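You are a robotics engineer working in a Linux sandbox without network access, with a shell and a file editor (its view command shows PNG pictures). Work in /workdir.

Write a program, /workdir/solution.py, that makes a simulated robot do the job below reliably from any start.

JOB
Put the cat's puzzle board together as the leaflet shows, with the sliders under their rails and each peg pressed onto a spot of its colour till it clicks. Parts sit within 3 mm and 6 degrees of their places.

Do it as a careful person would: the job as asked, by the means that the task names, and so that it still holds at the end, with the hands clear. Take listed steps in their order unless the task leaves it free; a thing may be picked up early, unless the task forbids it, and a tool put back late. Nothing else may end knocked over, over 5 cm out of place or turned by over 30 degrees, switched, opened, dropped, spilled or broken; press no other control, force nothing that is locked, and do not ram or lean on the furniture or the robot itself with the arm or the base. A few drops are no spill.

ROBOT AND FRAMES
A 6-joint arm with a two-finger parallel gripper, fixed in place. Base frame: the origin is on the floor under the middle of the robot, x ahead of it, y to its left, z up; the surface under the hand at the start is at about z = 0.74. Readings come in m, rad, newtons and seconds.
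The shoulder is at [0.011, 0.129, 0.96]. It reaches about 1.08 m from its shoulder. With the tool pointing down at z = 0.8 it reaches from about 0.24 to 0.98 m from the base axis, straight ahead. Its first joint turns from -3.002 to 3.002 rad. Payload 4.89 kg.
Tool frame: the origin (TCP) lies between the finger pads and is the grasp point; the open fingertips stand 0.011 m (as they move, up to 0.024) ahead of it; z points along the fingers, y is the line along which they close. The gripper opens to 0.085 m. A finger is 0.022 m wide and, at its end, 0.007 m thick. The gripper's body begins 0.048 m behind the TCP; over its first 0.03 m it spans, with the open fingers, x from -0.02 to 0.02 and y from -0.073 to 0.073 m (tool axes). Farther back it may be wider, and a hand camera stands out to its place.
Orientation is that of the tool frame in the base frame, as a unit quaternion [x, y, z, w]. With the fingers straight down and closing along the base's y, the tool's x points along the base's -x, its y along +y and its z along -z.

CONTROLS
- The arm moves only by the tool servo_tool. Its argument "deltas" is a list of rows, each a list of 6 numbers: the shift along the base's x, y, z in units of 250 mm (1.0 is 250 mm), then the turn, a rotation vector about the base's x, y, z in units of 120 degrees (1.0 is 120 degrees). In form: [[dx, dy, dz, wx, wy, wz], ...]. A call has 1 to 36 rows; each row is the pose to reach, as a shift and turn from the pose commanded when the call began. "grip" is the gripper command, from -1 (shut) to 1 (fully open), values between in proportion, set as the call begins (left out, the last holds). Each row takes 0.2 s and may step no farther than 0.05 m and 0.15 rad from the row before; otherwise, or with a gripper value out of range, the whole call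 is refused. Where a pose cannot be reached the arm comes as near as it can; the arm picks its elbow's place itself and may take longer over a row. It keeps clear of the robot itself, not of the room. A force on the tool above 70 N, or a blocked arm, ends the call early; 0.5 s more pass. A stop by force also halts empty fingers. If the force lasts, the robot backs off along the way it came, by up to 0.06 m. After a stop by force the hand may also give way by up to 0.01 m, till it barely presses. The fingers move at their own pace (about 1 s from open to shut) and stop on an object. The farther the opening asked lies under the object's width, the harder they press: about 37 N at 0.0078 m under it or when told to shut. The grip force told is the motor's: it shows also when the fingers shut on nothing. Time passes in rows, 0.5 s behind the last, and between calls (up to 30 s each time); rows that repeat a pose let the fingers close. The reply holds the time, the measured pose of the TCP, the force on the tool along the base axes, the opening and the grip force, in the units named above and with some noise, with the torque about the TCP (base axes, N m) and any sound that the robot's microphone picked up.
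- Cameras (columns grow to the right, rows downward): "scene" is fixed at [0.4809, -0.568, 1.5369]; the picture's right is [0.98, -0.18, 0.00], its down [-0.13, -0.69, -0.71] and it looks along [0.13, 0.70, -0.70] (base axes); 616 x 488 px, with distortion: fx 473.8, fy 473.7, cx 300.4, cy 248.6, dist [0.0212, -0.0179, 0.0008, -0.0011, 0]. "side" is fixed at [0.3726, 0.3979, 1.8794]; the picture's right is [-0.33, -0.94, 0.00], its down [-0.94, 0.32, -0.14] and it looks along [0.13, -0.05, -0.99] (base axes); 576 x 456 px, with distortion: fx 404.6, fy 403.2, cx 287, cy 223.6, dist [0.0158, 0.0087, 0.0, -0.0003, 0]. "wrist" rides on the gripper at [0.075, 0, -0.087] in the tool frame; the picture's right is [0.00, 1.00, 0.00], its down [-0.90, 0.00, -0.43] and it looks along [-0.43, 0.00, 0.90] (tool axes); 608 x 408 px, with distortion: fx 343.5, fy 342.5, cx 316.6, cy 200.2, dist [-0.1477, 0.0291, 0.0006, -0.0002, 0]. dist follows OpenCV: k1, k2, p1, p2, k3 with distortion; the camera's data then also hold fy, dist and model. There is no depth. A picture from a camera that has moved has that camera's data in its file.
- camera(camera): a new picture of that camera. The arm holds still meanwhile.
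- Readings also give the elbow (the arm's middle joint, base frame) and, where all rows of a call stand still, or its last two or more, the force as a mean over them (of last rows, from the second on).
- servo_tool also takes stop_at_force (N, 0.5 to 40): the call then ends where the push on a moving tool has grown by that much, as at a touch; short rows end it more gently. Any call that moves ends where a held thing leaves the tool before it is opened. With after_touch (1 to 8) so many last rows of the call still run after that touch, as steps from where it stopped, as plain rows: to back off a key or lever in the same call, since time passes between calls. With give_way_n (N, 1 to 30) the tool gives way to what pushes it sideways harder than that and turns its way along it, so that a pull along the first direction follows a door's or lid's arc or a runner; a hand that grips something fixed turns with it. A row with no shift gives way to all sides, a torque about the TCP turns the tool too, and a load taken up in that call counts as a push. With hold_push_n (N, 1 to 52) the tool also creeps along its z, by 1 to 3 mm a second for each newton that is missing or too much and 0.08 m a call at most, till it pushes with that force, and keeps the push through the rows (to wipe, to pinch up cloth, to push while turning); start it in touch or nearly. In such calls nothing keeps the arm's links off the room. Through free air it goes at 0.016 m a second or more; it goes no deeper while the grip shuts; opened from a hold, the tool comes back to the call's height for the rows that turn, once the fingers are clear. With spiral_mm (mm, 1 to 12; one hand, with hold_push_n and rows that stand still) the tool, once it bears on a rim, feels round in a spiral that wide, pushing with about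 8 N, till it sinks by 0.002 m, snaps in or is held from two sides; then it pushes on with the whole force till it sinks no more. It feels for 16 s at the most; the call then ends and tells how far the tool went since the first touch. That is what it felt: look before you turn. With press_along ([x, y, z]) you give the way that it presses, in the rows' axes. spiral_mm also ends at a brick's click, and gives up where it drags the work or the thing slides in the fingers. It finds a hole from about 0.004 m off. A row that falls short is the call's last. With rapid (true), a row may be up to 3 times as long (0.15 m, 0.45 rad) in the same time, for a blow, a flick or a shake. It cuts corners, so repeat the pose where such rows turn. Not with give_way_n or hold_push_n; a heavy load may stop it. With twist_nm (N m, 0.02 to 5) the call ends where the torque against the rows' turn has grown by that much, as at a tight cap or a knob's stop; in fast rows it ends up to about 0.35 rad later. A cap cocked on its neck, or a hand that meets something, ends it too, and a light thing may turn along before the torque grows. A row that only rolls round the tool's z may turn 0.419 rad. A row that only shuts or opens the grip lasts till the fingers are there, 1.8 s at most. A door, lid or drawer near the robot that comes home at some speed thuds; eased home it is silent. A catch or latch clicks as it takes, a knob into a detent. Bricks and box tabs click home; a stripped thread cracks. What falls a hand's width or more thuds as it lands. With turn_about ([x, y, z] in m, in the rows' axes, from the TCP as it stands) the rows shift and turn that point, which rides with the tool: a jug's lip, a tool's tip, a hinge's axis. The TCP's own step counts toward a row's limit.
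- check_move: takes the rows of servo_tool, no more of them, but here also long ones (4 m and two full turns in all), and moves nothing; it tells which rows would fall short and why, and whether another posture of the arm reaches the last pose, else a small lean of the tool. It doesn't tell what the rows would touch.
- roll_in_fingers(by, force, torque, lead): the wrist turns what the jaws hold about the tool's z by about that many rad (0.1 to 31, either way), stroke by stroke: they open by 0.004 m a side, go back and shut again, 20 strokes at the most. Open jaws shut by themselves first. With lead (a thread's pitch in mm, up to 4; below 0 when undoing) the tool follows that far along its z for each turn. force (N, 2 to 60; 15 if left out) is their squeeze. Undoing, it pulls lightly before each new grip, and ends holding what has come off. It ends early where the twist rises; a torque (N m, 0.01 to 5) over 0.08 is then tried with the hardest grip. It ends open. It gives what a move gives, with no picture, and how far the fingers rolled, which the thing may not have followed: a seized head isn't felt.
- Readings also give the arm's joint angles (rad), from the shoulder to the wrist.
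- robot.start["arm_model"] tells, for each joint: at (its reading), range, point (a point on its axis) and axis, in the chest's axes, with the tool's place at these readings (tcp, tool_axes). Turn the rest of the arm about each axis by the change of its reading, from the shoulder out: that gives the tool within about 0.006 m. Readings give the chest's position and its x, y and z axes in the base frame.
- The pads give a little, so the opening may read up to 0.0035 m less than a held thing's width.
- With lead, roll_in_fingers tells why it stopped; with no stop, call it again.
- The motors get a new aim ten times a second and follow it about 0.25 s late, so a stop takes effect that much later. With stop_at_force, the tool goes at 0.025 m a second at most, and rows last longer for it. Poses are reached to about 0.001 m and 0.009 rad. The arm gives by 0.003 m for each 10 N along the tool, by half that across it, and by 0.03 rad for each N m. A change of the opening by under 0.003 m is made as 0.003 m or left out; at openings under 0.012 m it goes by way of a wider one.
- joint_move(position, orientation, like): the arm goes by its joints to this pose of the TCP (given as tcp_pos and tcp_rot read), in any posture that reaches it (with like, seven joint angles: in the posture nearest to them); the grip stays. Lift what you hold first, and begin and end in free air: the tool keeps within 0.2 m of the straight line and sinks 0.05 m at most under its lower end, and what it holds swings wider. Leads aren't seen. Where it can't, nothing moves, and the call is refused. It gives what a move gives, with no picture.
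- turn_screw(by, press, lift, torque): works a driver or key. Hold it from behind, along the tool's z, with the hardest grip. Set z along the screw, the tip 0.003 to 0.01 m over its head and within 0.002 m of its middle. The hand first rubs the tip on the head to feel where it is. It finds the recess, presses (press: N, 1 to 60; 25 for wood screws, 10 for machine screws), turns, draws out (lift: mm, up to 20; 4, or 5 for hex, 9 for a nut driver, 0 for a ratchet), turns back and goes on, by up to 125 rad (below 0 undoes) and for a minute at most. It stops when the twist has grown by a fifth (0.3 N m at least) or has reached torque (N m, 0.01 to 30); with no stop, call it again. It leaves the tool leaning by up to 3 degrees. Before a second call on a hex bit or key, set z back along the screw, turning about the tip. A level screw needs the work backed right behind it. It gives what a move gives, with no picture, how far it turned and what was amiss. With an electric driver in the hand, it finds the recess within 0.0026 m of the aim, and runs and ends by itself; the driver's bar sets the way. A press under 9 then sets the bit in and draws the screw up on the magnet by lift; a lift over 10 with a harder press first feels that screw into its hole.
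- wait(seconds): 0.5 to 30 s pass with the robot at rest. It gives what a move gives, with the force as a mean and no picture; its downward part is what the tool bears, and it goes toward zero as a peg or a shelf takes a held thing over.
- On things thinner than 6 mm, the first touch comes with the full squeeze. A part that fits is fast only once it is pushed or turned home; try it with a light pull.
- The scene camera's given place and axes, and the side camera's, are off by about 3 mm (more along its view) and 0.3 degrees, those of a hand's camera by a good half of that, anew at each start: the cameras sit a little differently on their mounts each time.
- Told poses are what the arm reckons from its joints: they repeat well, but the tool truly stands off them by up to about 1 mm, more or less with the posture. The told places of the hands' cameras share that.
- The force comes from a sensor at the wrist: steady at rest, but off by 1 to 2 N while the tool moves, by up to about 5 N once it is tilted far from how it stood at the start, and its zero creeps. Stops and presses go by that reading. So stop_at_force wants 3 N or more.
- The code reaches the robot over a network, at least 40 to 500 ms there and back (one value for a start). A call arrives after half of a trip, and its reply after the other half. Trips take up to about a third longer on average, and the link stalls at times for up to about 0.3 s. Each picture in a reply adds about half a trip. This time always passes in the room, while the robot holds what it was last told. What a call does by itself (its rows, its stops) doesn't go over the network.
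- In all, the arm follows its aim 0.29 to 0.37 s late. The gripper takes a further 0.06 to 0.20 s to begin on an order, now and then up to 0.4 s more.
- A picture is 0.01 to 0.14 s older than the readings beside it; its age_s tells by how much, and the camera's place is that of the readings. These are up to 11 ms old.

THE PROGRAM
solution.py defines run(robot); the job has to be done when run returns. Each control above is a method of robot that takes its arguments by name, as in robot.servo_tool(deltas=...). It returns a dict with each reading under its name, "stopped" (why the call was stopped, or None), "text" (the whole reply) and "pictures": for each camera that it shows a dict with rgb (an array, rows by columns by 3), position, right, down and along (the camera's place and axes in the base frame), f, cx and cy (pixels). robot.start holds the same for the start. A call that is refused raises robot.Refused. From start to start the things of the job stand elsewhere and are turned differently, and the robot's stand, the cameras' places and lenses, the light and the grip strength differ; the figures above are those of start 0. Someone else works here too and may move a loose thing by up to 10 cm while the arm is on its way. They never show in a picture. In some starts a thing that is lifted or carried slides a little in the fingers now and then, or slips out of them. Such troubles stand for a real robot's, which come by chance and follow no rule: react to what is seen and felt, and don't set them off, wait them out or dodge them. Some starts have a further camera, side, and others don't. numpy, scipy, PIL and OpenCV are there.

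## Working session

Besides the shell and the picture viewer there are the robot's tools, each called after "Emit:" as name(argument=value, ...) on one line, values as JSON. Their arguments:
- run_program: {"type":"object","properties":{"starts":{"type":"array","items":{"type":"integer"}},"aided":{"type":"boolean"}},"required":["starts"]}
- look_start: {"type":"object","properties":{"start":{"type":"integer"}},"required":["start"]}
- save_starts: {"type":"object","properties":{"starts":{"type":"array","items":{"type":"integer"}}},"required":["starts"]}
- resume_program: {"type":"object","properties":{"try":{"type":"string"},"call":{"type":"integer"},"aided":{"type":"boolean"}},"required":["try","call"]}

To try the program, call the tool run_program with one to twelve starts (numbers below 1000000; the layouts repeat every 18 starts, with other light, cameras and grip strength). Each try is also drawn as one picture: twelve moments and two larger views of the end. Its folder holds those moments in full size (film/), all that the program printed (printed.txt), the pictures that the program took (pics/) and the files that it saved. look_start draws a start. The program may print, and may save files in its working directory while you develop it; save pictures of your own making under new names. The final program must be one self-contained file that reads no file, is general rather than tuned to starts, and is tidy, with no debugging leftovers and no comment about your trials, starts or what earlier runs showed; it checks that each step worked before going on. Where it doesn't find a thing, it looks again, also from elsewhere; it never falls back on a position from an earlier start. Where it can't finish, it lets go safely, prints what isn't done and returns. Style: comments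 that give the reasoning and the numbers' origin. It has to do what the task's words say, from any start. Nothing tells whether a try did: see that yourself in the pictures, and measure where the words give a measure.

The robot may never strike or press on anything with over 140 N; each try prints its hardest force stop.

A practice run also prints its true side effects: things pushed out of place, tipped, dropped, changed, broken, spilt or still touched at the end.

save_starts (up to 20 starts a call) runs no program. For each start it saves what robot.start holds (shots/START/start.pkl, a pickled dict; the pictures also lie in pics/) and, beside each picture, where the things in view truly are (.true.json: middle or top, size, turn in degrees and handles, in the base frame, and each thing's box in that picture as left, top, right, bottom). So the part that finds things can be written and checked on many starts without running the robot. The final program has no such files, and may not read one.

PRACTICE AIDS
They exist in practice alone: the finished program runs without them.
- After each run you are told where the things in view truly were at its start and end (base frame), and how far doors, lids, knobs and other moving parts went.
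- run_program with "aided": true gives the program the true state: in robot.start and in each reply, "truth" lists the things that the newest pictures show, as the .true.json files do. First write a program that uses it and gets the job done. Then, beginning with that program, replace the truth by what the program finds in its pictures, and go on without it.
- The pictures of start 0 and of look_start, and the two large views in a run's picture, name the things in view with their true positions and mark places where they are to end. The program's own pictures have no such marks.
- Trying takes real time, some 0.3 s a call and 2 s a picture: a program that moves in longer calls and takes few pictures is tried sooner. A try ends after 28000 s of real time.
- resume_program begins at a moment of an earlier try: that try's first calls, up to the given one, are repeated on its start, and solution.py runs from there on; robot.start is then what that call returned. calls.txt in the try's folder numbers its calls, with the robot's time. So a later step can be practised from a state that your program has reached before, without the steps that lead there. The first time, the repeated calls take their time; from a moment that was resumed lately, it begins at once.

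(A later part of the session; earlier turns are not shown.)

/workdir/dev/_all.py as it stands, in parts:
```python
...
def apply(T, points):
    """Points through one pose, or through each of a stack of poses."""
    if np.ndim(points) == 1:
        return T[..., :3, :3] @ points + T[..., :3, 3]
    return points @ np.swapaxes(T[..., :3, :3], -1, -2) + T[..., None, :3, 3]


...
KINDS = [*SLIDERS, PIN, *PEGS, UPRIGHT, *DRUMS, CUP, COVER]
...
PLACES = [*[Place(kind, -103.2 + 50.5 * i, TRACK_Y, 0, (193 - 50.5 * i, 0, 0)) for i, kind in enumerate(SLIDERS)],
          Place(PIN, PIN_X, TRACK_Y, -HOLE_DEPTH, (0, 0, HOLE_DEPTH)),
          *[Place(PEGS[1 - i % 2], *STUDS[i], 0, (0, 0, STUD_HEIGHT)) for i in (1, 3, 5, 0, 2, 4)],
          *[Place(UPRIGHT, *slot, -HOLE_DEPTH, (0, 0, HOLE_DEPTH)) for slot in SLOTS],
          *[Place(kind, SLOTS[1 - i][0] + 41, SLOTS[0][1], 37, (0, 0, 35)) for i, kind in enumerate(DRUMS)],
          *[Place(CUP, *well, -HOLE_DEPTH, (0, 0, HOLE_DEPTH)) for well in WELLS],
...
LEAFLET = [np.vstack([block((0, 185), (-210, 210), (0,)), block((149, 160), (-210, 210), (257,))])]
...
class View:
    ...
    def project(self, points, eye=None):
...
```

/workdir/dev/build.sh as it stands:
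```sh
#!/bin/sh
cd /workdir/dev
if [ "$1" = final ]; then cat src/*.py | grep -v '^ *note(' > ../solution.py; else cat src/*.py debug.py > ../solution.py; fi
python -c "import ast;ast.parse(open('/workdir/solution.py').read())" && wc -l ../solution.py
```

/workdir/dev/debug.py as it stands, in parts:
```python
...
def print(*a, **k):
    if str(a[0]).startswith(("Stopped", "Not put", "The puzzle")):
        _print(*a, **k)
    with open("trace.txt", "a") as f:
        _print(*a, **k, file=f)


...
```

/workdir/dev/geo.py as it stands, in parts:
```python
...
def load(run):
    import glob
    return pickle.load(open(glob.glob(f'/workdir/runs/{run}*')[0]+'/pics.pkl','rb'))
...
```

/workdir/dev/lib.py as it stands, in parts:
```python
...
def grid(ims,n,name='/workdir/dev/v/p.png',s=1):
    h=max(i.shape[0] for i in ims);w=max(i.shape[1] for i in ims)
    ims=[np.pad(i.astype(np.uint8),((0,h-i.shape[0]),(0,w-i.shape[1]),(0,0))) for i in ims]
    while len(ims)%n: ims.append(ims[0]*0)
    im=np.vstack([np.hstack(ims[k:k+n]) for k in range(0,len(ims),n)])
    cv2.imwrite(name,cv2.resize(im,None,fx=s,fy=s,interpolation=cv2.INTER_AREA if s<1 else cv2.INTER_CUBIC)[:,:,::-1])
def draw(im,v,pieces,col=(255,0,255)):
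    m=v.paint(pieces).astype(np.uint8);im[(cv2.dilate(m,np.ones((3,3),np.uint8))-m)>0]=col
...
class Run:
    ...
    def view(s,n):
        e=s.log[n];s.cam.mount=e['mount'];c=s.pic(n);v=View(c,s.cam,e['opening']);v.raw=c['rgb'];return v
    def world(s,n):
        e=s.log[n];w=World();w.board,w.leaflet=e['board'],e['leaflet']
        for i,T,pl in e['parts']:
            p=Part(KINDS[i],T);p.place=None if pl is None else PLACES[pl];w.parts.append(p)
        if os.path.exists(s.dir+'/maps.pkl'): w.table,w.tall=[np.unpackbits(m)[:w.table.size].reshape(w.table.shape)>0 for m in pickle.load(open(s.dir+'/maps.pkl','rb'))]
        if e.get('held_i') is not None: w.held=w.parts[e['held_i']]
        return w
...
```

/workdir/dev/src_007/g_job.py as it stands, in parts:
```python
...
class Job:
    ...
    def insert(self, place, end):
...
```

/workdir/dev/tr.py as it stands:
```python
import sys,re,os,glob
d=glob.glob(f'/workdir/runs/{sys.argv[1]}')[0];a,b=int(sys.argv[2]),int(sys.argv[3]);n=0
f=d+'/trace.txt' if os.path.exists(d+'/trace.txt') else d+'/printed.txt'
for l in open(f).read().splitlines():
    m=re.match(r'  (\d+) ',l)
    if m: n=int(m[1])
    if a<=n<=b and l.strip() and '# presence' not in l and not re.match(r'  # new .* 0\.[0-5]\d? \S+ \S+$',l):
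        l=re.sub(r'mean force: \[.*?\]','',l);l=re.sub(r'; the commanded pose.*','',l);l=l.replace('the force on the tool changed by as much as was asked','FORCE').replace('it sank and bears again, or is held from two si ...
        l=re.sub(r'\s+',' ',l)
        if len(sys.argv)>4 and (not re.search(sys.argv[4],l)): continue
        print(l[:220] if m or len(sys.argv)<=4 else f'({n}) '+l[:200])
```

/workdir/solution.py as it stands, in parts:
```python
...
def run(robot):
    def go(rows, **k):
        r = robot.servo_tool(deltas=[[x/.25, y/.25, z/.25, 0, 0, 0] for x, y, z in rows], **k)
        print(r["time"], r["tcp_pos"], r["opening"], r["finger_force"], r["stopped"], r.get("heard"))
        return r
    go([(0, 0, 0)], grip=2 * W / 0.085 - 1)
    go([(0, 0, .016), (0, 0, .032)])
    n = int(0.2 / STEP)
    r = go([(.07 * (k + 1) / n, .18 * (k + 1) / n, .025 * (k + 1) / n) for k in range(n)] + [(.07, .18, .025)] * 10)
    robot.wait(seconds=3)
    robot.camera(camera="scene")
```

```bash
cd /workdir/runs/016_start28; ls . pics film; cat printed.txt; head -5 /workdir/solution.py
```

```text
.:
calls.txt
film
film.png
pics
printed.txt
solution.py

film:
00_0s.png
01_30s.png
02_64s.png
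03_91s.png
04_115s.png
05_153s.png
06_180s.png
07_223s.png
08_280s.png
09_348s.png
10_431s.png
11_502s.png

pics:
330_scene.json
330_scene.png
495.9 [0.6264, -0.4743, 0.7725] 0.0217 21.2 None None
497.0 [0.6262, -0.4742, 0.8042] 0.0217 20.4 None None
498.5 [0.6875, -0.3175, 0.8261] 0.0179 0.0 stopped in row 5: the held thing left the tool; the commanded pose is now the measured one None
import numpy as np
W, STEP = 0.0185, 0.04
def run(robot):
    def go(rows, **k):
        r = robot.servo_tool(deltas=[[x/.25, y/.25, z/.25, 0, 0, 0] for x, y, z in rows], **k)
```

View /workdir/runs/016_start28/film.png

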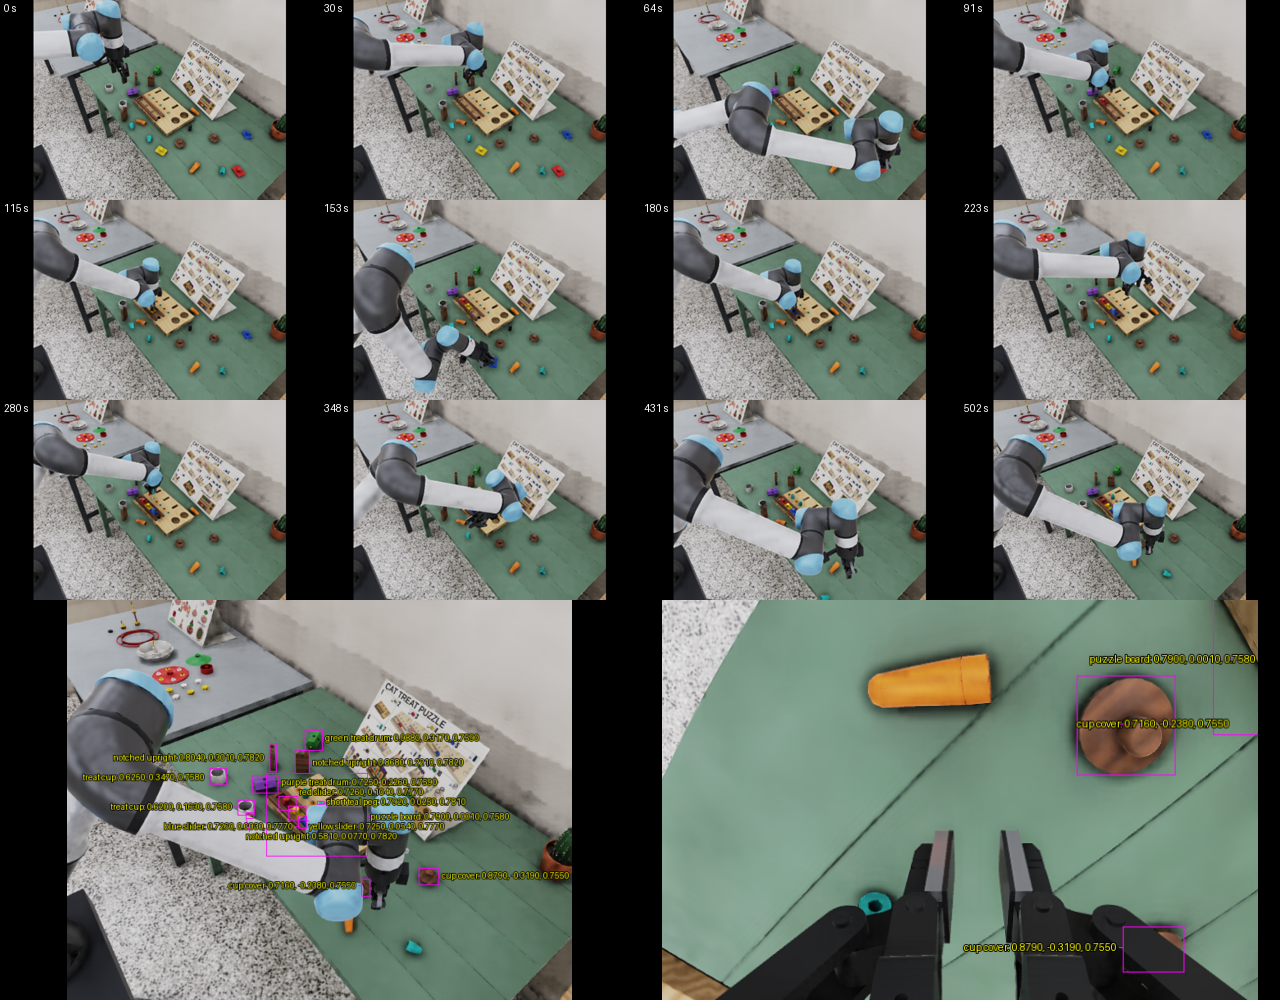

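```bash
cd /workdir; sed -i 's/^W, STEP = .*/W, STEP = 0.0, 0.04/' solution.py; sed -i 's/    robot.wait(seconds=3)/    print(robot.wait(seconds=3).get("heard"))/' solution.py
```

```text
(no output)
```

Emit:
resume_program(try="015_start28", call=283)

```text
start 28: the program ran to its end; ended at 504 s after 5 calls; force stops 0; side effects: cpuz peg3 is still touched; picture: runs/017_start28/film.png
truly, at the start (base frame, m): puzzle board middle [0.79, 0.0, 0.758], turned -90.0 degrees; red slider middle [0.833, -0.507, 0.753], turned -101.0 degrees; yellow slider middle [0.615, -0.212, 0.753], turned -72.0 degrees; blue slider middle [1.039, -0.406, 0.753], turned -120.0 degrees; stop pin middle [0.819, -0.201, 0.761], turned -172.0 degrees; notched upright middle [0.581, 0.077, 0.782], turned -59.0 degrees; notched upright middle [0.868, 0.221, 0.782], turned -129.0 degrees; notched upright middle [0.804, 0.301, 0.782], turned -36.0 degrees; green treat drum middle [0.988, 0.317, 0.759], turned 35.0 degrees; purple treat drum middle [0.725, 0.226, 0.759], turned -20.0 degrees; treat cup middle [0.62, 0.163, 0.758], turned -177.0 degrees; cup cover middle [0.879, -0.319, 0.755], turned 15.0 degrees; treat cup middle [0.625, 0.347, 0.758], turned -27.0 degrees; cup cover middle [0.716, -0.238, 0.755], turned -89.0 degrees; tall orange peg middle [0.931, -0.127, 0.75], turned -86.0 degrees; short teal peg middle [0.605, -0.125, 0.75], turned -124.0 degrees
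truly, at the end (base frame, m): puzzle board middle [0.79, 0.001, 0.758], turned -90.0 degrees; red slider middle [0.726, 0.104, 0.777], turned -90.0 degrees; yellow slider middle [0.725, 0.054, 0.777], turned -90.0 degrees; blue slider middle [0.726, 0.003, 0.777], turned -90.0 degrees; stop pin middle [0.726, -0.048, 0.768], turned -156.0 degrees; notched upright middle [0.581, 0.077, 0.782], turned -59.0 degrees; notched upright middle [0.868, 0.221, 0.782], turned -129.0 degrees; notched upright middle [0.804, 0.301, 0.782], turned -36.0 degrees; green treat drum middle [0.988, 0.317, 0.759], turned 35.0 degrees; purple treat drum middle [0.725, 0.226, 0.759], turned -20.0 degrees; treat cup middle [0.62, 0.163, 0.758], turned -177.0 degrees; cup cover middle [0.879, -0.319, 0.755], turned 15.0 degrees; treat cup middle [0.625, 0.347, 0.758], turned -27.0 degrees; cup cover middle [0.716, -0.238, 0.755], turned -89.0 degrees; tall orange peg middle [0.931, -0.127, 0.75], turned -86.0 degrees; short teal peg middle [0.792, 0.025, 0.781], turned 10.0 degrees
495.4 [0.6268, -0.4734, 0.7725] 0.0217 42.6 None None
496.6 [0.6264, -0.4741, 0.8037] 0.0217 42.4 None None
500.2 [0.6968, -0.2941, 0.8292] 0.0217 42.1 None None
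None
```

```bash
cd /workdir/dev; ./build.sh; cat > t15.py <<'E'
from lib import *
R=Run('015_start27')
ims=[]
for n in (304,306,308,422,420,418):
    v=R.view(n);im=v.raw.copy();ww=R.world(n);draw(im,v,[apply(ww.leaflet,LEAFLET[0])]);ims.append(im)
grid(ims,3,s=0.75)
E
python t15.py
```

```text
1860 ../solution.py
```

View /workdir/dev/v/p.png

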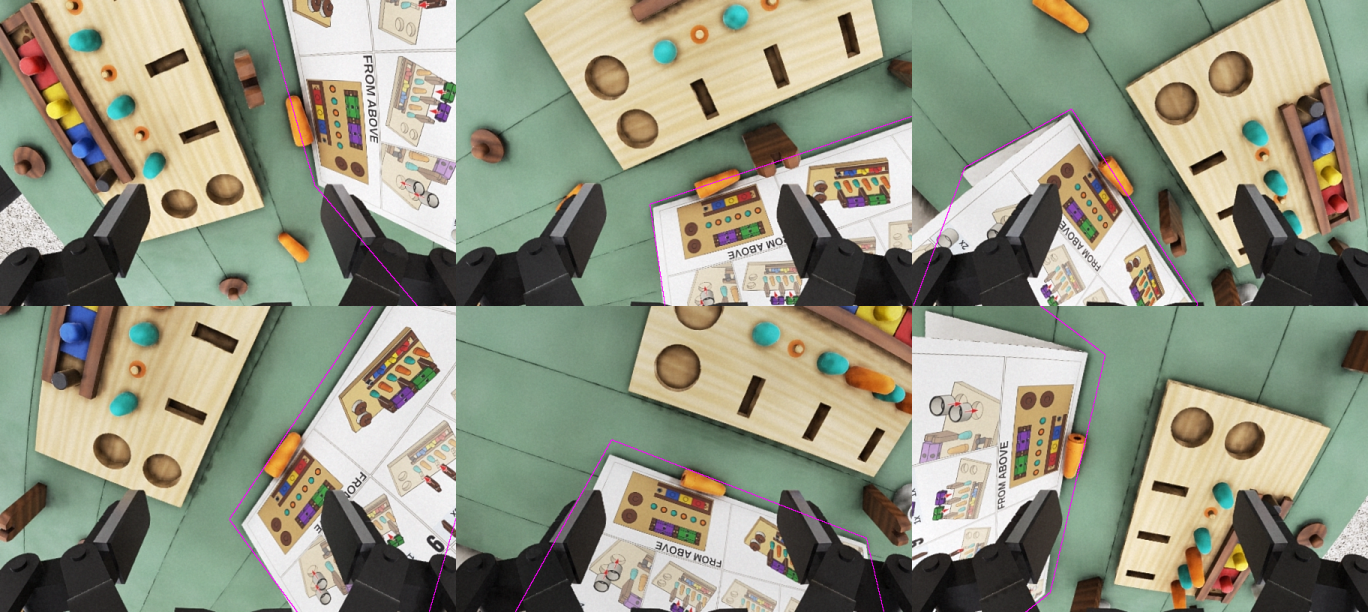

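```bash
cd /workdir/dev; for s in "23 26 62" "34 30 46" "27 70 84" ; do set -- $s; echo "##### $1"; python tr.py 015_start$1 $2 $3 | cut -c1-200; done
```

```text
##### 23
 26 t=59.9 rows 1 {grip: -1.0} p=[ 911.4 -337.3 777.9] F=[-0.1, -0.1, 0.6] o=18.0/43.8 
 27 t=61.1 rows 2 p=[ 911.3 -337.3 809.6] F=[-0.4, -0.7, -0.3] o=18.0/9.6 
 28 t=64.4 rows 13 p=[754.3 84.7 845.3] F=[0.5, -1.0, -0.3] o=17.6/43.5 
 29 t=65.6 rows 2 p=[754.6 84.5 832.2] F=[-0.3, -0.7, 0.2] o=17.6/43.7 
 30 picture
 # TRUE held red slider d=[-0.4 -0.5 -0.1] in tool [ 0.5 -0.4 0.1] tilt 0 for 0
 # board d=[-0.1 0.1 0. ] r=[ 0. 0. -0.1] 1.0 77.0
 31 t=68.2 rows 8 {saf: 4} p=[755. 84.6 801.8] F=[0.2, -0.4, 1.2] o=17.6/44.2 row 8: FORCE
 # touch [192.9 0.5 -0.1]
 32 t=69.2 rows 1 p=[754.2 84. 802.6] F=[0.8, -0.6, 0.0] o=17.6/43.9 
 33 t=71.5 rows 22 {saf: 6} p=[756.3 115. 802.1] F=[-1.0, -0.3, 0.0] o=17.6/44.3 row 9: FORCE
 # slid d=[ -11.1 -162.1 -0.4] r=[0. 0. 0.]
 34 t=72.8 rows 1 {grip: -0.3} p=[756.4 115. 803.1] F=[0.1, -0.2, 0.0] o=29.5/0.0 
 35 t=74.0 rows 2 p=[756. 114.9 828.2] F=[0.0, 0.2, -0.6] o=29.5/0.2 
 36 t=75.1 rows 2 p=[756.2 115. 863.9] F=[-0.1, -1.0, -0.5] o=29.5/0.1 
 37 t=77.2 rows 7 {grip: 1.0} p=[751.9 109.8 872.3] F=[0.2, -0.2, -0.1] o=85.3/0.1 
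 38 t=78.4 rows 2 p=[751.8 109.7 861.7] F=[-0.3, -0.5, 0.6] o=85.3/0.1 
 39 picture
 40 t=82.3 rows 15 {grip: 1.0} p=[752.2 120.4 861.5] F=[0.0, -0.9, 0.4] o=85.3/0.0 
 41 picture
 # board d=[-1. 1.1 0. ] r=[ 0. 0. -0.3] 1.0 469.0
Setback: the red slider doesnt sit in its place
 42 t=84.0 rows 4 p=[751.8 120. 940.2] F=[-0.5, -0.2, -0.4] o=85.3/0.1 
 43 t=85.8 rows 5 {grip: 1.0} p=[799.4 229.7 941.9] F=[0.2, -0.8, 0.2] o=85.3/0.1 
 44 picture
 45 t=89.4 rows 14 {grip: 1.0} p=[763.2 152.6 942.3] F=[0.3, 0.3, 0.2] o=85.3/0.0 
 46 picture
 47 t=92.9 rows 13 {grip: 1.0} p=[836.2 109. 941.5] F=[-0.4, -0.5, 0.2] o=85.3/0.1 
 48 picture
 # board d=[ 0.1 -0. 0. ] r=[0. 0. 0.] 0.99 940.0
 49 t=94.8 rows 4 {grip: 1.0} p=[765. 58.9 941.9] F=[0.4, 0.4, 0.3] o=85.3/0.1 
 50 picture
 51 t=98.3 rows 13 {grip: 1.0} p=[692. 102.3 942.5] F=[-0.1, -0.6, 0.8] o=85.3/0.1 
 52 picture
 53 t=102.0 rows 14 {grip: 1.0} p=[728.8 178.6 941.7] F=[-0.3, -0.7, 0.2] o=85.3/0.1 
 54 picture
 # board d=[ 0.1 -0.1 0. ] r=[ 0. 0. -0.] 0.99 766.0
== red slider t=102.0 call 54 cost 0.0 w 19 tilt 0>0 last True at [756. 113. 764.]
 55 t=105.2 rows 7 {grip: 1.0} p=[755.8 113.7 871.3] F=[0.0, 0.0, 0.5] o=85.3/0.1 
 56 picture
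 # pick red slider d=[-0.4 0.1 0. ] r=[-0. -0. -0.4]
 57 t=107.1 rows 1 {grip: -0.32} p=[755.8 113.9 871.4] F=[-0.4, -0.2, 0.4] o=29.2/0.0 
 58 t=108.3 rows 2 p=[755.4 113.8 819.5] F=[-0.1, -0.4, 0.2] o=29.2/0.1 
 59 t=109.8 rows 4 {saf: 7} p=[755.4 113.7 802. ] F=[-0.1, -0.1, 1.0] o=29.2/0.1 
 60 t=111.3 rows 1 {grip: -1.0} p=[755.4 113.7 802.2] F=[-0.1, -0.2, 0.9] o=17.6/43.8 
 # touch [165.3 0.5 0.3]
 61 t=112.3 rows 1 p=[755.2 113.9 802.8] F=[0.1, -0.3, 0.5] o=17.6/44.0 
 62 t=117.4 rows 22 {saf: 6} p=[762.7 220. 802.7] F=[-0.1, -0.9, 0.2] o=17.6/43.9 
##### 34
 30 t=69.3 rows 2 p=[858.2 -16.6 831.3] F=[-0.7, -0.2, 0.6] o=17.5/45.8 
 31 picture
 # TRUE held red slider d=[-0.5 1.9 0.4] in tool [ 1.6 1. -0.4] tilt 0 for 0
 # board d=[ 0.3 -0.1 0. ] r=[0. 0. 0.] 0.96 141.0
 # new upright at [692.7 -42.6 746.9] tilt 90 0.97 0.89 1.0
 32 t=72.2 rows 7 {saf: 4} p=[858.1 -17.5 801.7] F=[-0.6, -0.5, 1.0] o=17.5/46.1 row 7: FORCE
 # touch [192.7 -0.3 0.2]
 33 t=73.1 rows 1 p=[858.2 -17.4 802.2] F=[-1.4, -0.5, 0.8] o=17.5/45.6 
 34 t=76.1 rows 22 {saf: 6} p=[809.6 -18.5 802.6] F=[-1.3, -0.5, 0.8] o=17.5/45.4 row 12: FORCE
 # slid d=[144.1 3.4 0.2] r=[-0. -0. -0.]
 35 t=77.4 rows 1 {grip: -0.31} p=[809.6 -18.5 802.7] F=[-1.3, -0.5, 0.7] o=29.5/0.1 
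 36 t=78.5 rows 2 p=[809.2 -18.3 827.5] F=[-1.4, 0.5, -0.4] o=29.5/0.0 
 37 t=79.7 rows 2 p=[809.4 -18.6 863.4] F=[-1.2, 0.0, 0.7] o=29.5/0.0 
 38 t=81.4 rows 2 {grip: 1.0} p=[804.9 -13.3 898. ] F=[-0.6, -0.2, -0.9] o=85.2/0.1 
 39 t=82.7 rows 3 p=[805.6 -13.6 862.3] F=[-0.7, -0.5, 0.6] o=85.2/0.0 
 40 picture
 41 t=86.6 rows 15 {grip: 1.0} p=[805.4 -23.7 862.5] F=[-0.7, -0.2, 0.2] o=85.2/0.0 
 42 picture
 # board d=[-0.3 0.3 0. ] r=[0. 0. 0.] 1.0 429.0
Setback: the red slider doesnt sit in its place
 43 t=88.3 rows 4 p=[805.7 -23.9 939.6] F=[-0.5, 0.1, -0.1] o=85.2/0.0 
 44 t=90.7 rows 8 {grip: 1.0} p=[780.1 -16.9 941.7] F=[-0.2, -1.2, 0.9] o=85.2/0.2 
 45 picture
 46 t=94.2 rows 13 {grip: 1.0} p=[706.7 26.6 942.2] F=[-0.6, -0.5, 0.2] o=85.2/0.0 
##### 27
 70 picture
 # TRUE held yellow slider d=[-0.1 -0.5 0.3] in tool [ 0.3 -0.4 -0.3] tilt 0 for 0
 # board d=[-0.2 0.3 0. ] r=[ 0. 0. -0.1] 1.0 93.0
 71 t=147.5 rows 7 {saf: 4} p=[773.5 -7.2 801.8] F=[0.1, 0.4, 0.1] o=18.0/41.9 row 7: FORCE
 # touch [142.4 -0.1 0.1]
 72 t=148.4 rows 1 p=[773.5 -7.2 802.6] F=[-0.1, 0.2, 0.3] o=18.0/41.6 
 73 t=149.9 rows 22 {saf: 6} p=[773.8 2.8 802.6] F=[0.7, 0.7, -0.3] o=18.0/42.1 row 4: FORCE
 # slid d=[ 2.3 -132.4 0.1] r=[ 0. -0. -0.]
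 74 t=151.3 rows 1 {grip: -0.29} p=[773.8 2.8 802.6] F=[-0.2, 0.3, -0.3] o=30.4/0.1 
 75 t=152.4 rows 2 p=[773.7 2.6 827.6] F=[-0.8, 0.1, -0.1] o=30.4/0.1 
 76 t=153.6 rows 2 p=[773.5 2.4 863.6] F=[0.3, -0.6, -0.3] o=30.4/0.1 
 77 t=155.2 rows 4 {grip: 1.0} p=[768.9 -3.4 880.8] F=[0.5, 0.6, 0.0] o=85.2/0.0 
 78 t=156.3 rows 2 p=[769.7 -2.4 862.3] F=[0.3, 0.0, -0.2] o=85.2/0.0 
 79 picture
 80 t=160.3 rows 15 {grip: 1.0} p=[769.5 7.7 862.7] F=[0.3, 0.0, -0.6] o=85.2/0.0 
 81 picture
 # board d=[ 0.2 -0.1 0. ] r=[0. 0. 0.] 0.99 415.0
Setback: the yellow slider doesnt sit in its place
 82 t=162.1 rows 4 p=[769. 7.6 939.6] F=[-0.2, -0.4, -0.1] o=85.2/0.1 
 83 t=163.9 rows 5 {grip: 1.0} p=[812.5 141.7 942.4] F=[0.4, -0.4, 0.3] o=85.2/0.1 
 84 picture
```

```bash
cd /workdir/dev; python tr.py 015_start22 410 470 | cut -c1-220; cat > t16.py <<'E'
from lib import *
for d in sorted(glob.glob('/workdir/runs/01[05]_*')):
    log=pickle.load(open(d+'/log.pkl','rb'));out=[]
    for e in log:
        c=Counter(KINDS[i].name for i,_,_ in e['parts'])
        x={k.name:c[k.name] for k in KINDS if c[k.name]>sum(p.kind is k for p in PLACES)}
        if x and (not out or out[-1][1]!=x): out.append((e['n'],x))
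    print(d[-12:],out)
E
python t16.py
```

```text
 410 t=744.8 rows 3 {grip: 1.0} p=[821.7 192.2 869.6] F=[-0.2, 0.4, 0.1] o=84.8/0.0 
 411 picture
 # pick upright d=[ 0.2 0.8 -0. ] r=[ 0. 0. -0.3]
 412 t=747.1 rows 1 {grip: -0.44} p=[821.7 192.2 869.7] F=[0.2, 0.6, -0.1] o=24.4/0.1 
 413 t=748.2 rows 1 p=[822.6 192.8 855.5] F=[0.0, 0.3, 0.5] o=24.4/0.0 
 414 t=751.4 rows 12 {saf: 7} p=[822.9 192.9 799.6] F=[-0.2, 0.3, -0.1] o=24.4/0.0 
 415 t=753.0 rows 1 {grip: -1.0} p=[822.9 192.9 799.5] F=[-0.2, 0.6, -0.1] o=14.0/46.5 
 416 t=754.3 rows 2 p=[822.5 192.8 831.3] F=[0.0, 0.1, -0.7] o=14.0/11.3 
 417 t=759.5 rows 22 p=[ 760.7 -105.5 909.2] F=[0.3, 1.0, -0.1] o=14.0/46.0 
 418 t=762.1 rows 9 p=[ 738.2 -213.9 918.9] F=[0.8, 0.4, -0.3] o=14.0/45.2 
 419 t=763.8 rows 4 p=[ 738.5 -213.8 853.7] F=[0.0, -0.6, 0.4] o=14.0/45.5 
 420 picture
 # TRUE held upright d=[ -0.5 0.7 -30.7] in tool [ 0.7 -0.4 30.7] tilt 1 for 0
 # board d=[ 0.2 -0.4 0. ] r=[ 0. 0. -0.] 0.97 179.0
 421 t=765.3 rows 1 p=[ 739.3 -214.3 853.8] F=[-0.2, -0.3, 0.3] o=14.0/46.1 
 422 t=767.1 rows 12 {saf: 5} p=[ 738.9 -214.6 836.8] F=[1.2, -0.4, 0.7] o=14.0/45.8 row 6: FORCE
 # touch d=[-0.1 0. 30.3] r=[ 0. -0. 0.]
 423 t=784.5 rows 10 {hold_push_n: 10, spiral_mm: 3} p=[ 737.9 -215. 836.6] F=[6.2, 1.7, 7.0] o=14.0/46.0 | went: [-0.0016, -0.0005, -0.0003]
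 # pushed 30.1
Setback: the upright doesnt find its way in
 424 t=785.5 rows 1 p=[ 737. -214.9 836.7] F=[6.2, 0.5, 0.3] o=14.0/45.6 
 425 t=787.2 rows 5 {saf: 4} p=[ 736.7 -214.9 846.7] F=[3.0, 0.9, 1.1] o=14.0/45.8 row 5: FORCE
 426 t=788.2 rows 1 p=[ 736.7 -214.8 837.6] F=[3.9, 0.2, 2.1] o=14.0/45.9 
 427 t=790.1 rows 1 {grip: -0.39} p=[ 736.7 -214.8 837.5] F=[-0.2, -0.4, 0.7] o=26.0/0.1 
 428 t=791.3 rows 2 p=[ 735.5 -215.1 861.3] F=[0.3, 0.5, 0.0] o=26.0/0.1 
Setback: the upright is fast to the board
 429 t=792.9 rows 4 p=[ 735.5 -214.8 940. ] F=[-0.1, 0.2, -0.5] o=26.0/0.0 
 430 t=795.0 rows 6 {grip: 1.0} p=[707. -97.4 941.7] F=[-0.2, -0.7, 0.5] o=85.2/0.1 
 431 picture
 432 t=798.9 rows 14 {grip: 1.0} p=[ 628.9 -130.1 941.3] F=[0.6, 0.2, -0.1] o=85.2/0.1 
 433 picture
 434 t=802.8 rows 14 {grip: 1.0} p=[ 653.7 -211. 941.5] F=[-0.9, 0.1, 0.8] o=85.2/0.0 
 435 picture
 # board d=[-0.9 -0. 0. ] r=[ 0. 0. -0.1] 1.0 617.0
 # judge upright d=[-0.1 -0.2 0.6] r=[0. 0. 0.] 0.9 0.59
 # judge stop pin d=[ 0.1 -0.1 -0.5] r=[-0. -0. 0.] 0.73 -0.45
 # judge blue slider d=[ 0.7 -0.3 0. ] r=[0. 0. 0.] 0.81 0.69
 # judge yellow slider d=[ 0.5 -0.8 0. ] r=[0. 0. 0.] 0.98 0.47
 # judge red slider d=[ 0.7 -0.1 0. ] r=[0. 0. 0.] 1.0 0.73
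 436 t=804.9 rows 3 {grip: 1.0} p=[ 703.9 -269.6 941.5] F=[0.0, 0.3, -0.1] o=85.2/0.1 
 437 picture
 438 t=808.8 rows 14 {grip: 1.0} p=[ 678.2 -188.7 942.1] F=[0.2, 0.6, -0.2] o=85.2/0.1 
 439 picture
 440 t=812.7 rows 14 {grip: 1.0} p=[ 757.1 -155.8 941.4] F=[-0.7, 0.2, 0.6] o=85.2/0.0 
 441 picture
 # board d=[0. 0.1 0. ] r=[0. 0. 0.] 0.98 552.0
 # judge upright d=[-0.2 -0. -0.4] r=[0. 0. 0.] 0.81 -0.37
 # judge stop pin d=[ 0.3 -0.1 -0.8] r=[-0. -0. 0.] 0.76 -0.81
 # judge blue slider d=[0.8 0.8 0. ] r=[0. 0. 0.] 0.74 0.84
 # judge yellow slider d=[ 1. -0.2 0. ] r=[0. 0. 0.] 0.99 1.02
 # judge red slider d=[1.1 0.4 0. ] r=[0. 0. 0.] 0.99 1.1
== upright t=812.7 call 441 cost 0.1 w 44 tilt 0>0 last True at [ 737. -215. 778.]
 442 t=818.7 rows 18 {grip: 1.0} p=[ 736.7 -214.8 922.4] F=[0.4, 0.5, 0.1] o=85.2/0.1 
 443 picture
 # pick upright d=[0. 0. 0.] r=[0. 0. 0.]
 444 t=820.8 rows 1 {grip: 0.27} p=[ 736.7 -214.7 922.4] F=[0.5, 0.5, 0.1] o=54.4/0.0 
 445 t=821.8 rows 1 p=[ 736.7 -214.7 883.8] F=[0.0, -0.3, 0.5] o=54.4/0.1 
 446 t=824.0 rows 7 {saf: 7} p=[ 736.7 -214.7 851.9] F=[0.4, 0.5, 0.2] o=54.4/0.1 
 447 t=825.9 rows 1 {grip: -1.0} p=[ 737.5 -219.3 859.5] F=[-0.2, 1.1, 0.9] o=0.0/33.6 | row 1: the held thing left the tool
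 448 t=827.8 rows 1 {grip: 0.27} p=[ 737.7 -219.7 859.3] F=[-0.2, 0.8, -0.4] o=54.0/0.1 
Setback: the jaws didnt get the upright
 449 t=829.6 rows 5 p=[ 737.7 -220. 940. ] F=[0.1, 0.4, -0.2] o=54.0/0.0 
 450 t=832.8 rows 12 {grip: 1.0} p=[659. -98.7 941.7] F=[0.2, -0.1, 0.5] o=84.8/0.1 
 451 picture
 452 t=836.7 rows 14 {grip: 1.0} p=[ 626.4 -177.3 941.6] F=[-0.7, 0.2, -0.3] o=84.8/0.0 
 453 picture
 454 t=840.4 rows 13 {grip: 1.0} p=[ 701.5 -216.9 942.1] F=[-0.4, -0.1, 0.5] o=84.8/0.0 
 455 picture
 # board d=[-0.2 0.4 0. ] r=[0. 0. 0.1] 0.98 608.0
 # judge upright d=[-0.4 0.1 -0.5] r=[0. 0. 0.] 0.86 -0.51
 # judge stop pin d=[ 0.1 -0.4 -0.8] r=[-0. -0. 0.] 0.74 -0.84
 # judge blue slider d=[ 0.4 -0.1 0. ] r=[0. 0. 0.] 0.91 0.39
 # judge yellow slider d=[ 0.3 -0.3 0. ] r=[0. 0. 0.] 1.0 0.3
 # judge red slider d=[ 0.7 -0. 0. ] r=[0. 0. 0.] 0.5 0.7
 456 t=842.7 rows 4 {grip: 1.0} p=[ 753.8 -280.4 942.2] F=[-0.2, 0.4, 0.2] o=84.8/0.1 
 457 picture
 458 t=846.4 rows 13 {grip: 1.0} p=[ 678.8 -241.4 942.4] F=[1.0, 0.4, 0.2] o=84.8/0.1 
 459 picture
 460 t=850.3 rows 14 {grip: 1.0} p=[ 711.5 -162.4 942.2] F=[0.0, -0.3, 0.2] o=84.8/0.0 
 461 picture
 # board d=[ 0.3 -0.1 0. ] r=[ 0. 0. -0.1] 0.99 557.0
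 # judge upright d=[-0. -0.4 -0.2] r=[0. 0. 0.] 0.89 -0.18
 # judge stop pin d=[-0. -0. -0.1] r=[-0. -0. -0.] 0.57 -0.08
 # judge blue slider d=[ 0.9 -0.3 0. ] r=[0. 0. 0.] 0.92 0.93
 # judge yellow slider d=[ 0.5 -0.2 0. ] r=[0. 0. 0.] 0.98 0.54
 # judge red slider d=[1.1 0.7 0. ] r=[0. 0. 0.] 0.84 1.08
== upright t=850.3 call 461 cost 0.2 w 14 tilt 0>0 last True at [ 737. -215. 778.]
 462 t=853.1 rows 5 {grip: 1.0} p=[ 736.4 -214.8 907.4] F=[0.0, 0.6, 0.6] o=84.8/0.2 
 463 picture
 # gone upright at [ 737. -214.6 778.1] tilt 0 0.42
Setback: the upright is no longer where it was
 464 t=854.7 rows 2 p=[ 736.5 -214.6 940.1] F=[0.5, -0.2, 0.7] o=84.8/0.0 
 465 t=856.6 rows 5 {grip: 1.0} p=[684. -93.3 941.7] F=[-0.2, 0.3, -0.1] o=84.8/0.1 
 466 picture
 467 t=860.5 rows 14 {grip: 1.0} p=[ 622.3 -151.8 942. ] F=[0.2, 0.3, 0.3] o=84.8/0.0 
 468 picture
 469 t=864.2 rows 13 {grip: 1.0} p=[ 674.9 -218.1 941.5] F=[0.2, 0.3, -0.2] o=84.8/0.1 
 470 picture
 # board d=[-0.3 -0. 0. ] r=[ 0. 0. -0.] 0.89 700.0
 # judge upright d=[-0.5 -0.2 -0.7] r=[0. 0. 0.] 0.92 -0.67
 # judge stop pin d=[ 0.3 -0.1 -0.4] r=[-0. -0. 0.] 0.68 -0.37
 # judge blue slider d=[ 0.5 -0.7 0. ] r=[0. 0. 0.] 0.86 0.49
 # judge yellow slider d=[ 0.3 -0.8 0. ] r=[0. 0. 0.] 0.97 0.34
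 # judge red slider d=[0.7 0.1 0. ] r=[0. 0. 0.] 0.88 0.72
 # judge upright d=[ 0. -3.6 1.7] r=[0. 0. 0.] 0.7 1.75
s/010_start1 []
/010_start10 [(446, {'stop pin': 2})]
/010_start11 []
/010_start12 [(602, {'stop pin': 5})]
/010_start13 [(141, {'upright': 4})]
/010_start15 []
/010_start17 []
/010_start18 [(138, {'cup': 3}), (362, {'upright': 4, 'cup': 3}), (382, {'cup': 3})]
s/010_start2 []
s/010_start3 [(85, {'upright': 4})]
s/010_start7 []
s/010_start9 []
/015_start22 [(478, {'stop pin': 2})]
/015_start23 [(368, {'upright': 4})]
/015_start24 [(372, {'stop pin': 2})]
/015_start26 [(309, {'upright': 4})]
/015_start27 [(207, {'stop pin': 2}), (517, {'upright': 4}), (650, {'upright': 5})]
/015_start28 [(315, {'upright': 5}), (527, {'upright': 6})]
/015_start32 []
/015_start34 [(23, {'upright': 4}), (40, {'upright': 5}), (57, {'upright': 4})]
/015_start35 [(23, {'upright': 5})]
/015_start36 []
/015_start38 []
/015_start43 []
```

```bash
cd /workdir/dev; cat > t17.py <<'E'
from lib import *
ims=[]
for name,n in [('015_start34',23),('015_start34',40),('015_start35',23),('015_start23',368),('015_start26',309),('010_start13',141),('010_start18',138),('010_start12',602),('015_start24',372)]:
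    R=Run(name);ns=sorted(R.log);p=ns[ns.index(n)-1]
    w=R.world(n);w0=R.world(p);v=R.view(p);im=v.raw.copy()
    for q in w.parts:
        new=all(np.linalg.norm(q.middle-o.middle)>0.01 or o.kind is not q.kind for o in w0.parts)
        if not q.place and v.project(q.middle)[0]>0: draw(im,v,q.pieces,(255,0,255) if new else (0,255,255))
    cv2.putText(im,f'{name} {p}',(5,20),0,0.6,(255,255,0),2);ims.append(im)
grid(ims,3,s=0.75)
E
python t17.py
```

```text
(no output)
```

View /workdir/dev/v/p.png

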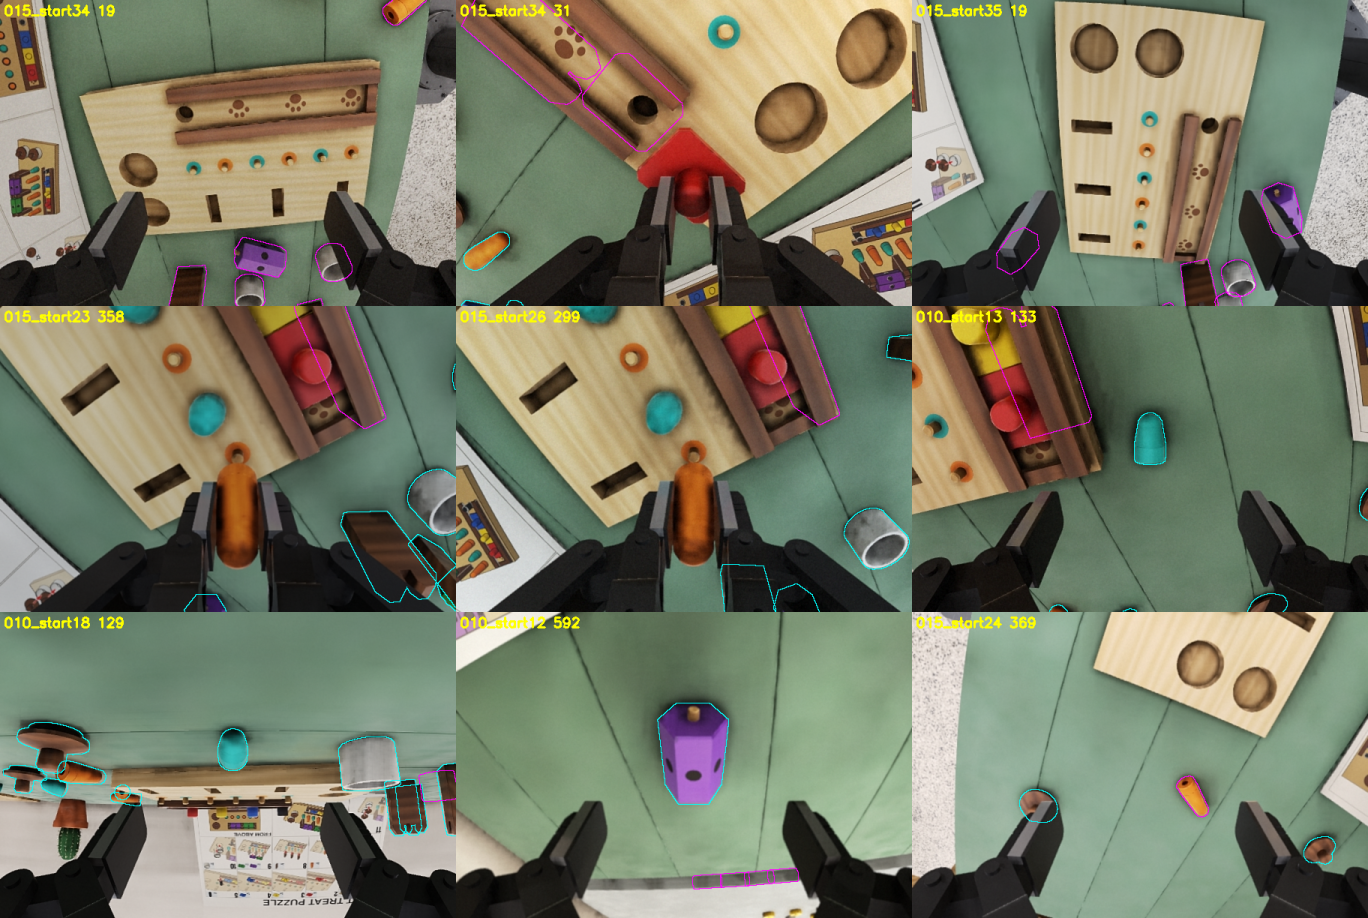

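```bash
cd /workdir/dev; cp -r src src_015; cat > e20.py <<'E'
import sys
sys.path.insert(0,'/workdir/dev')
from ed import *
import inspect,ed
print(inspect.getsource(ed))
E
python e20.py
```

```text
def sub(p,a,b,n=1):
    p='/workdir/dev/src/'+p
    s=open(p).read();assert s.count(a)>=1,(p,a[:60]);assert n!=1 or s.count(a)==1,(p,a[:60],s.count(a));open(p,'w').write(s.replace(a,b))
def between(p,a,b,new):
    p='/workdir/dev/src/'+p
    s=open(p).read();i=s.index(a);j=s.index(b,i);open(p,'w').write(s[:i]+new+s[j:])
```

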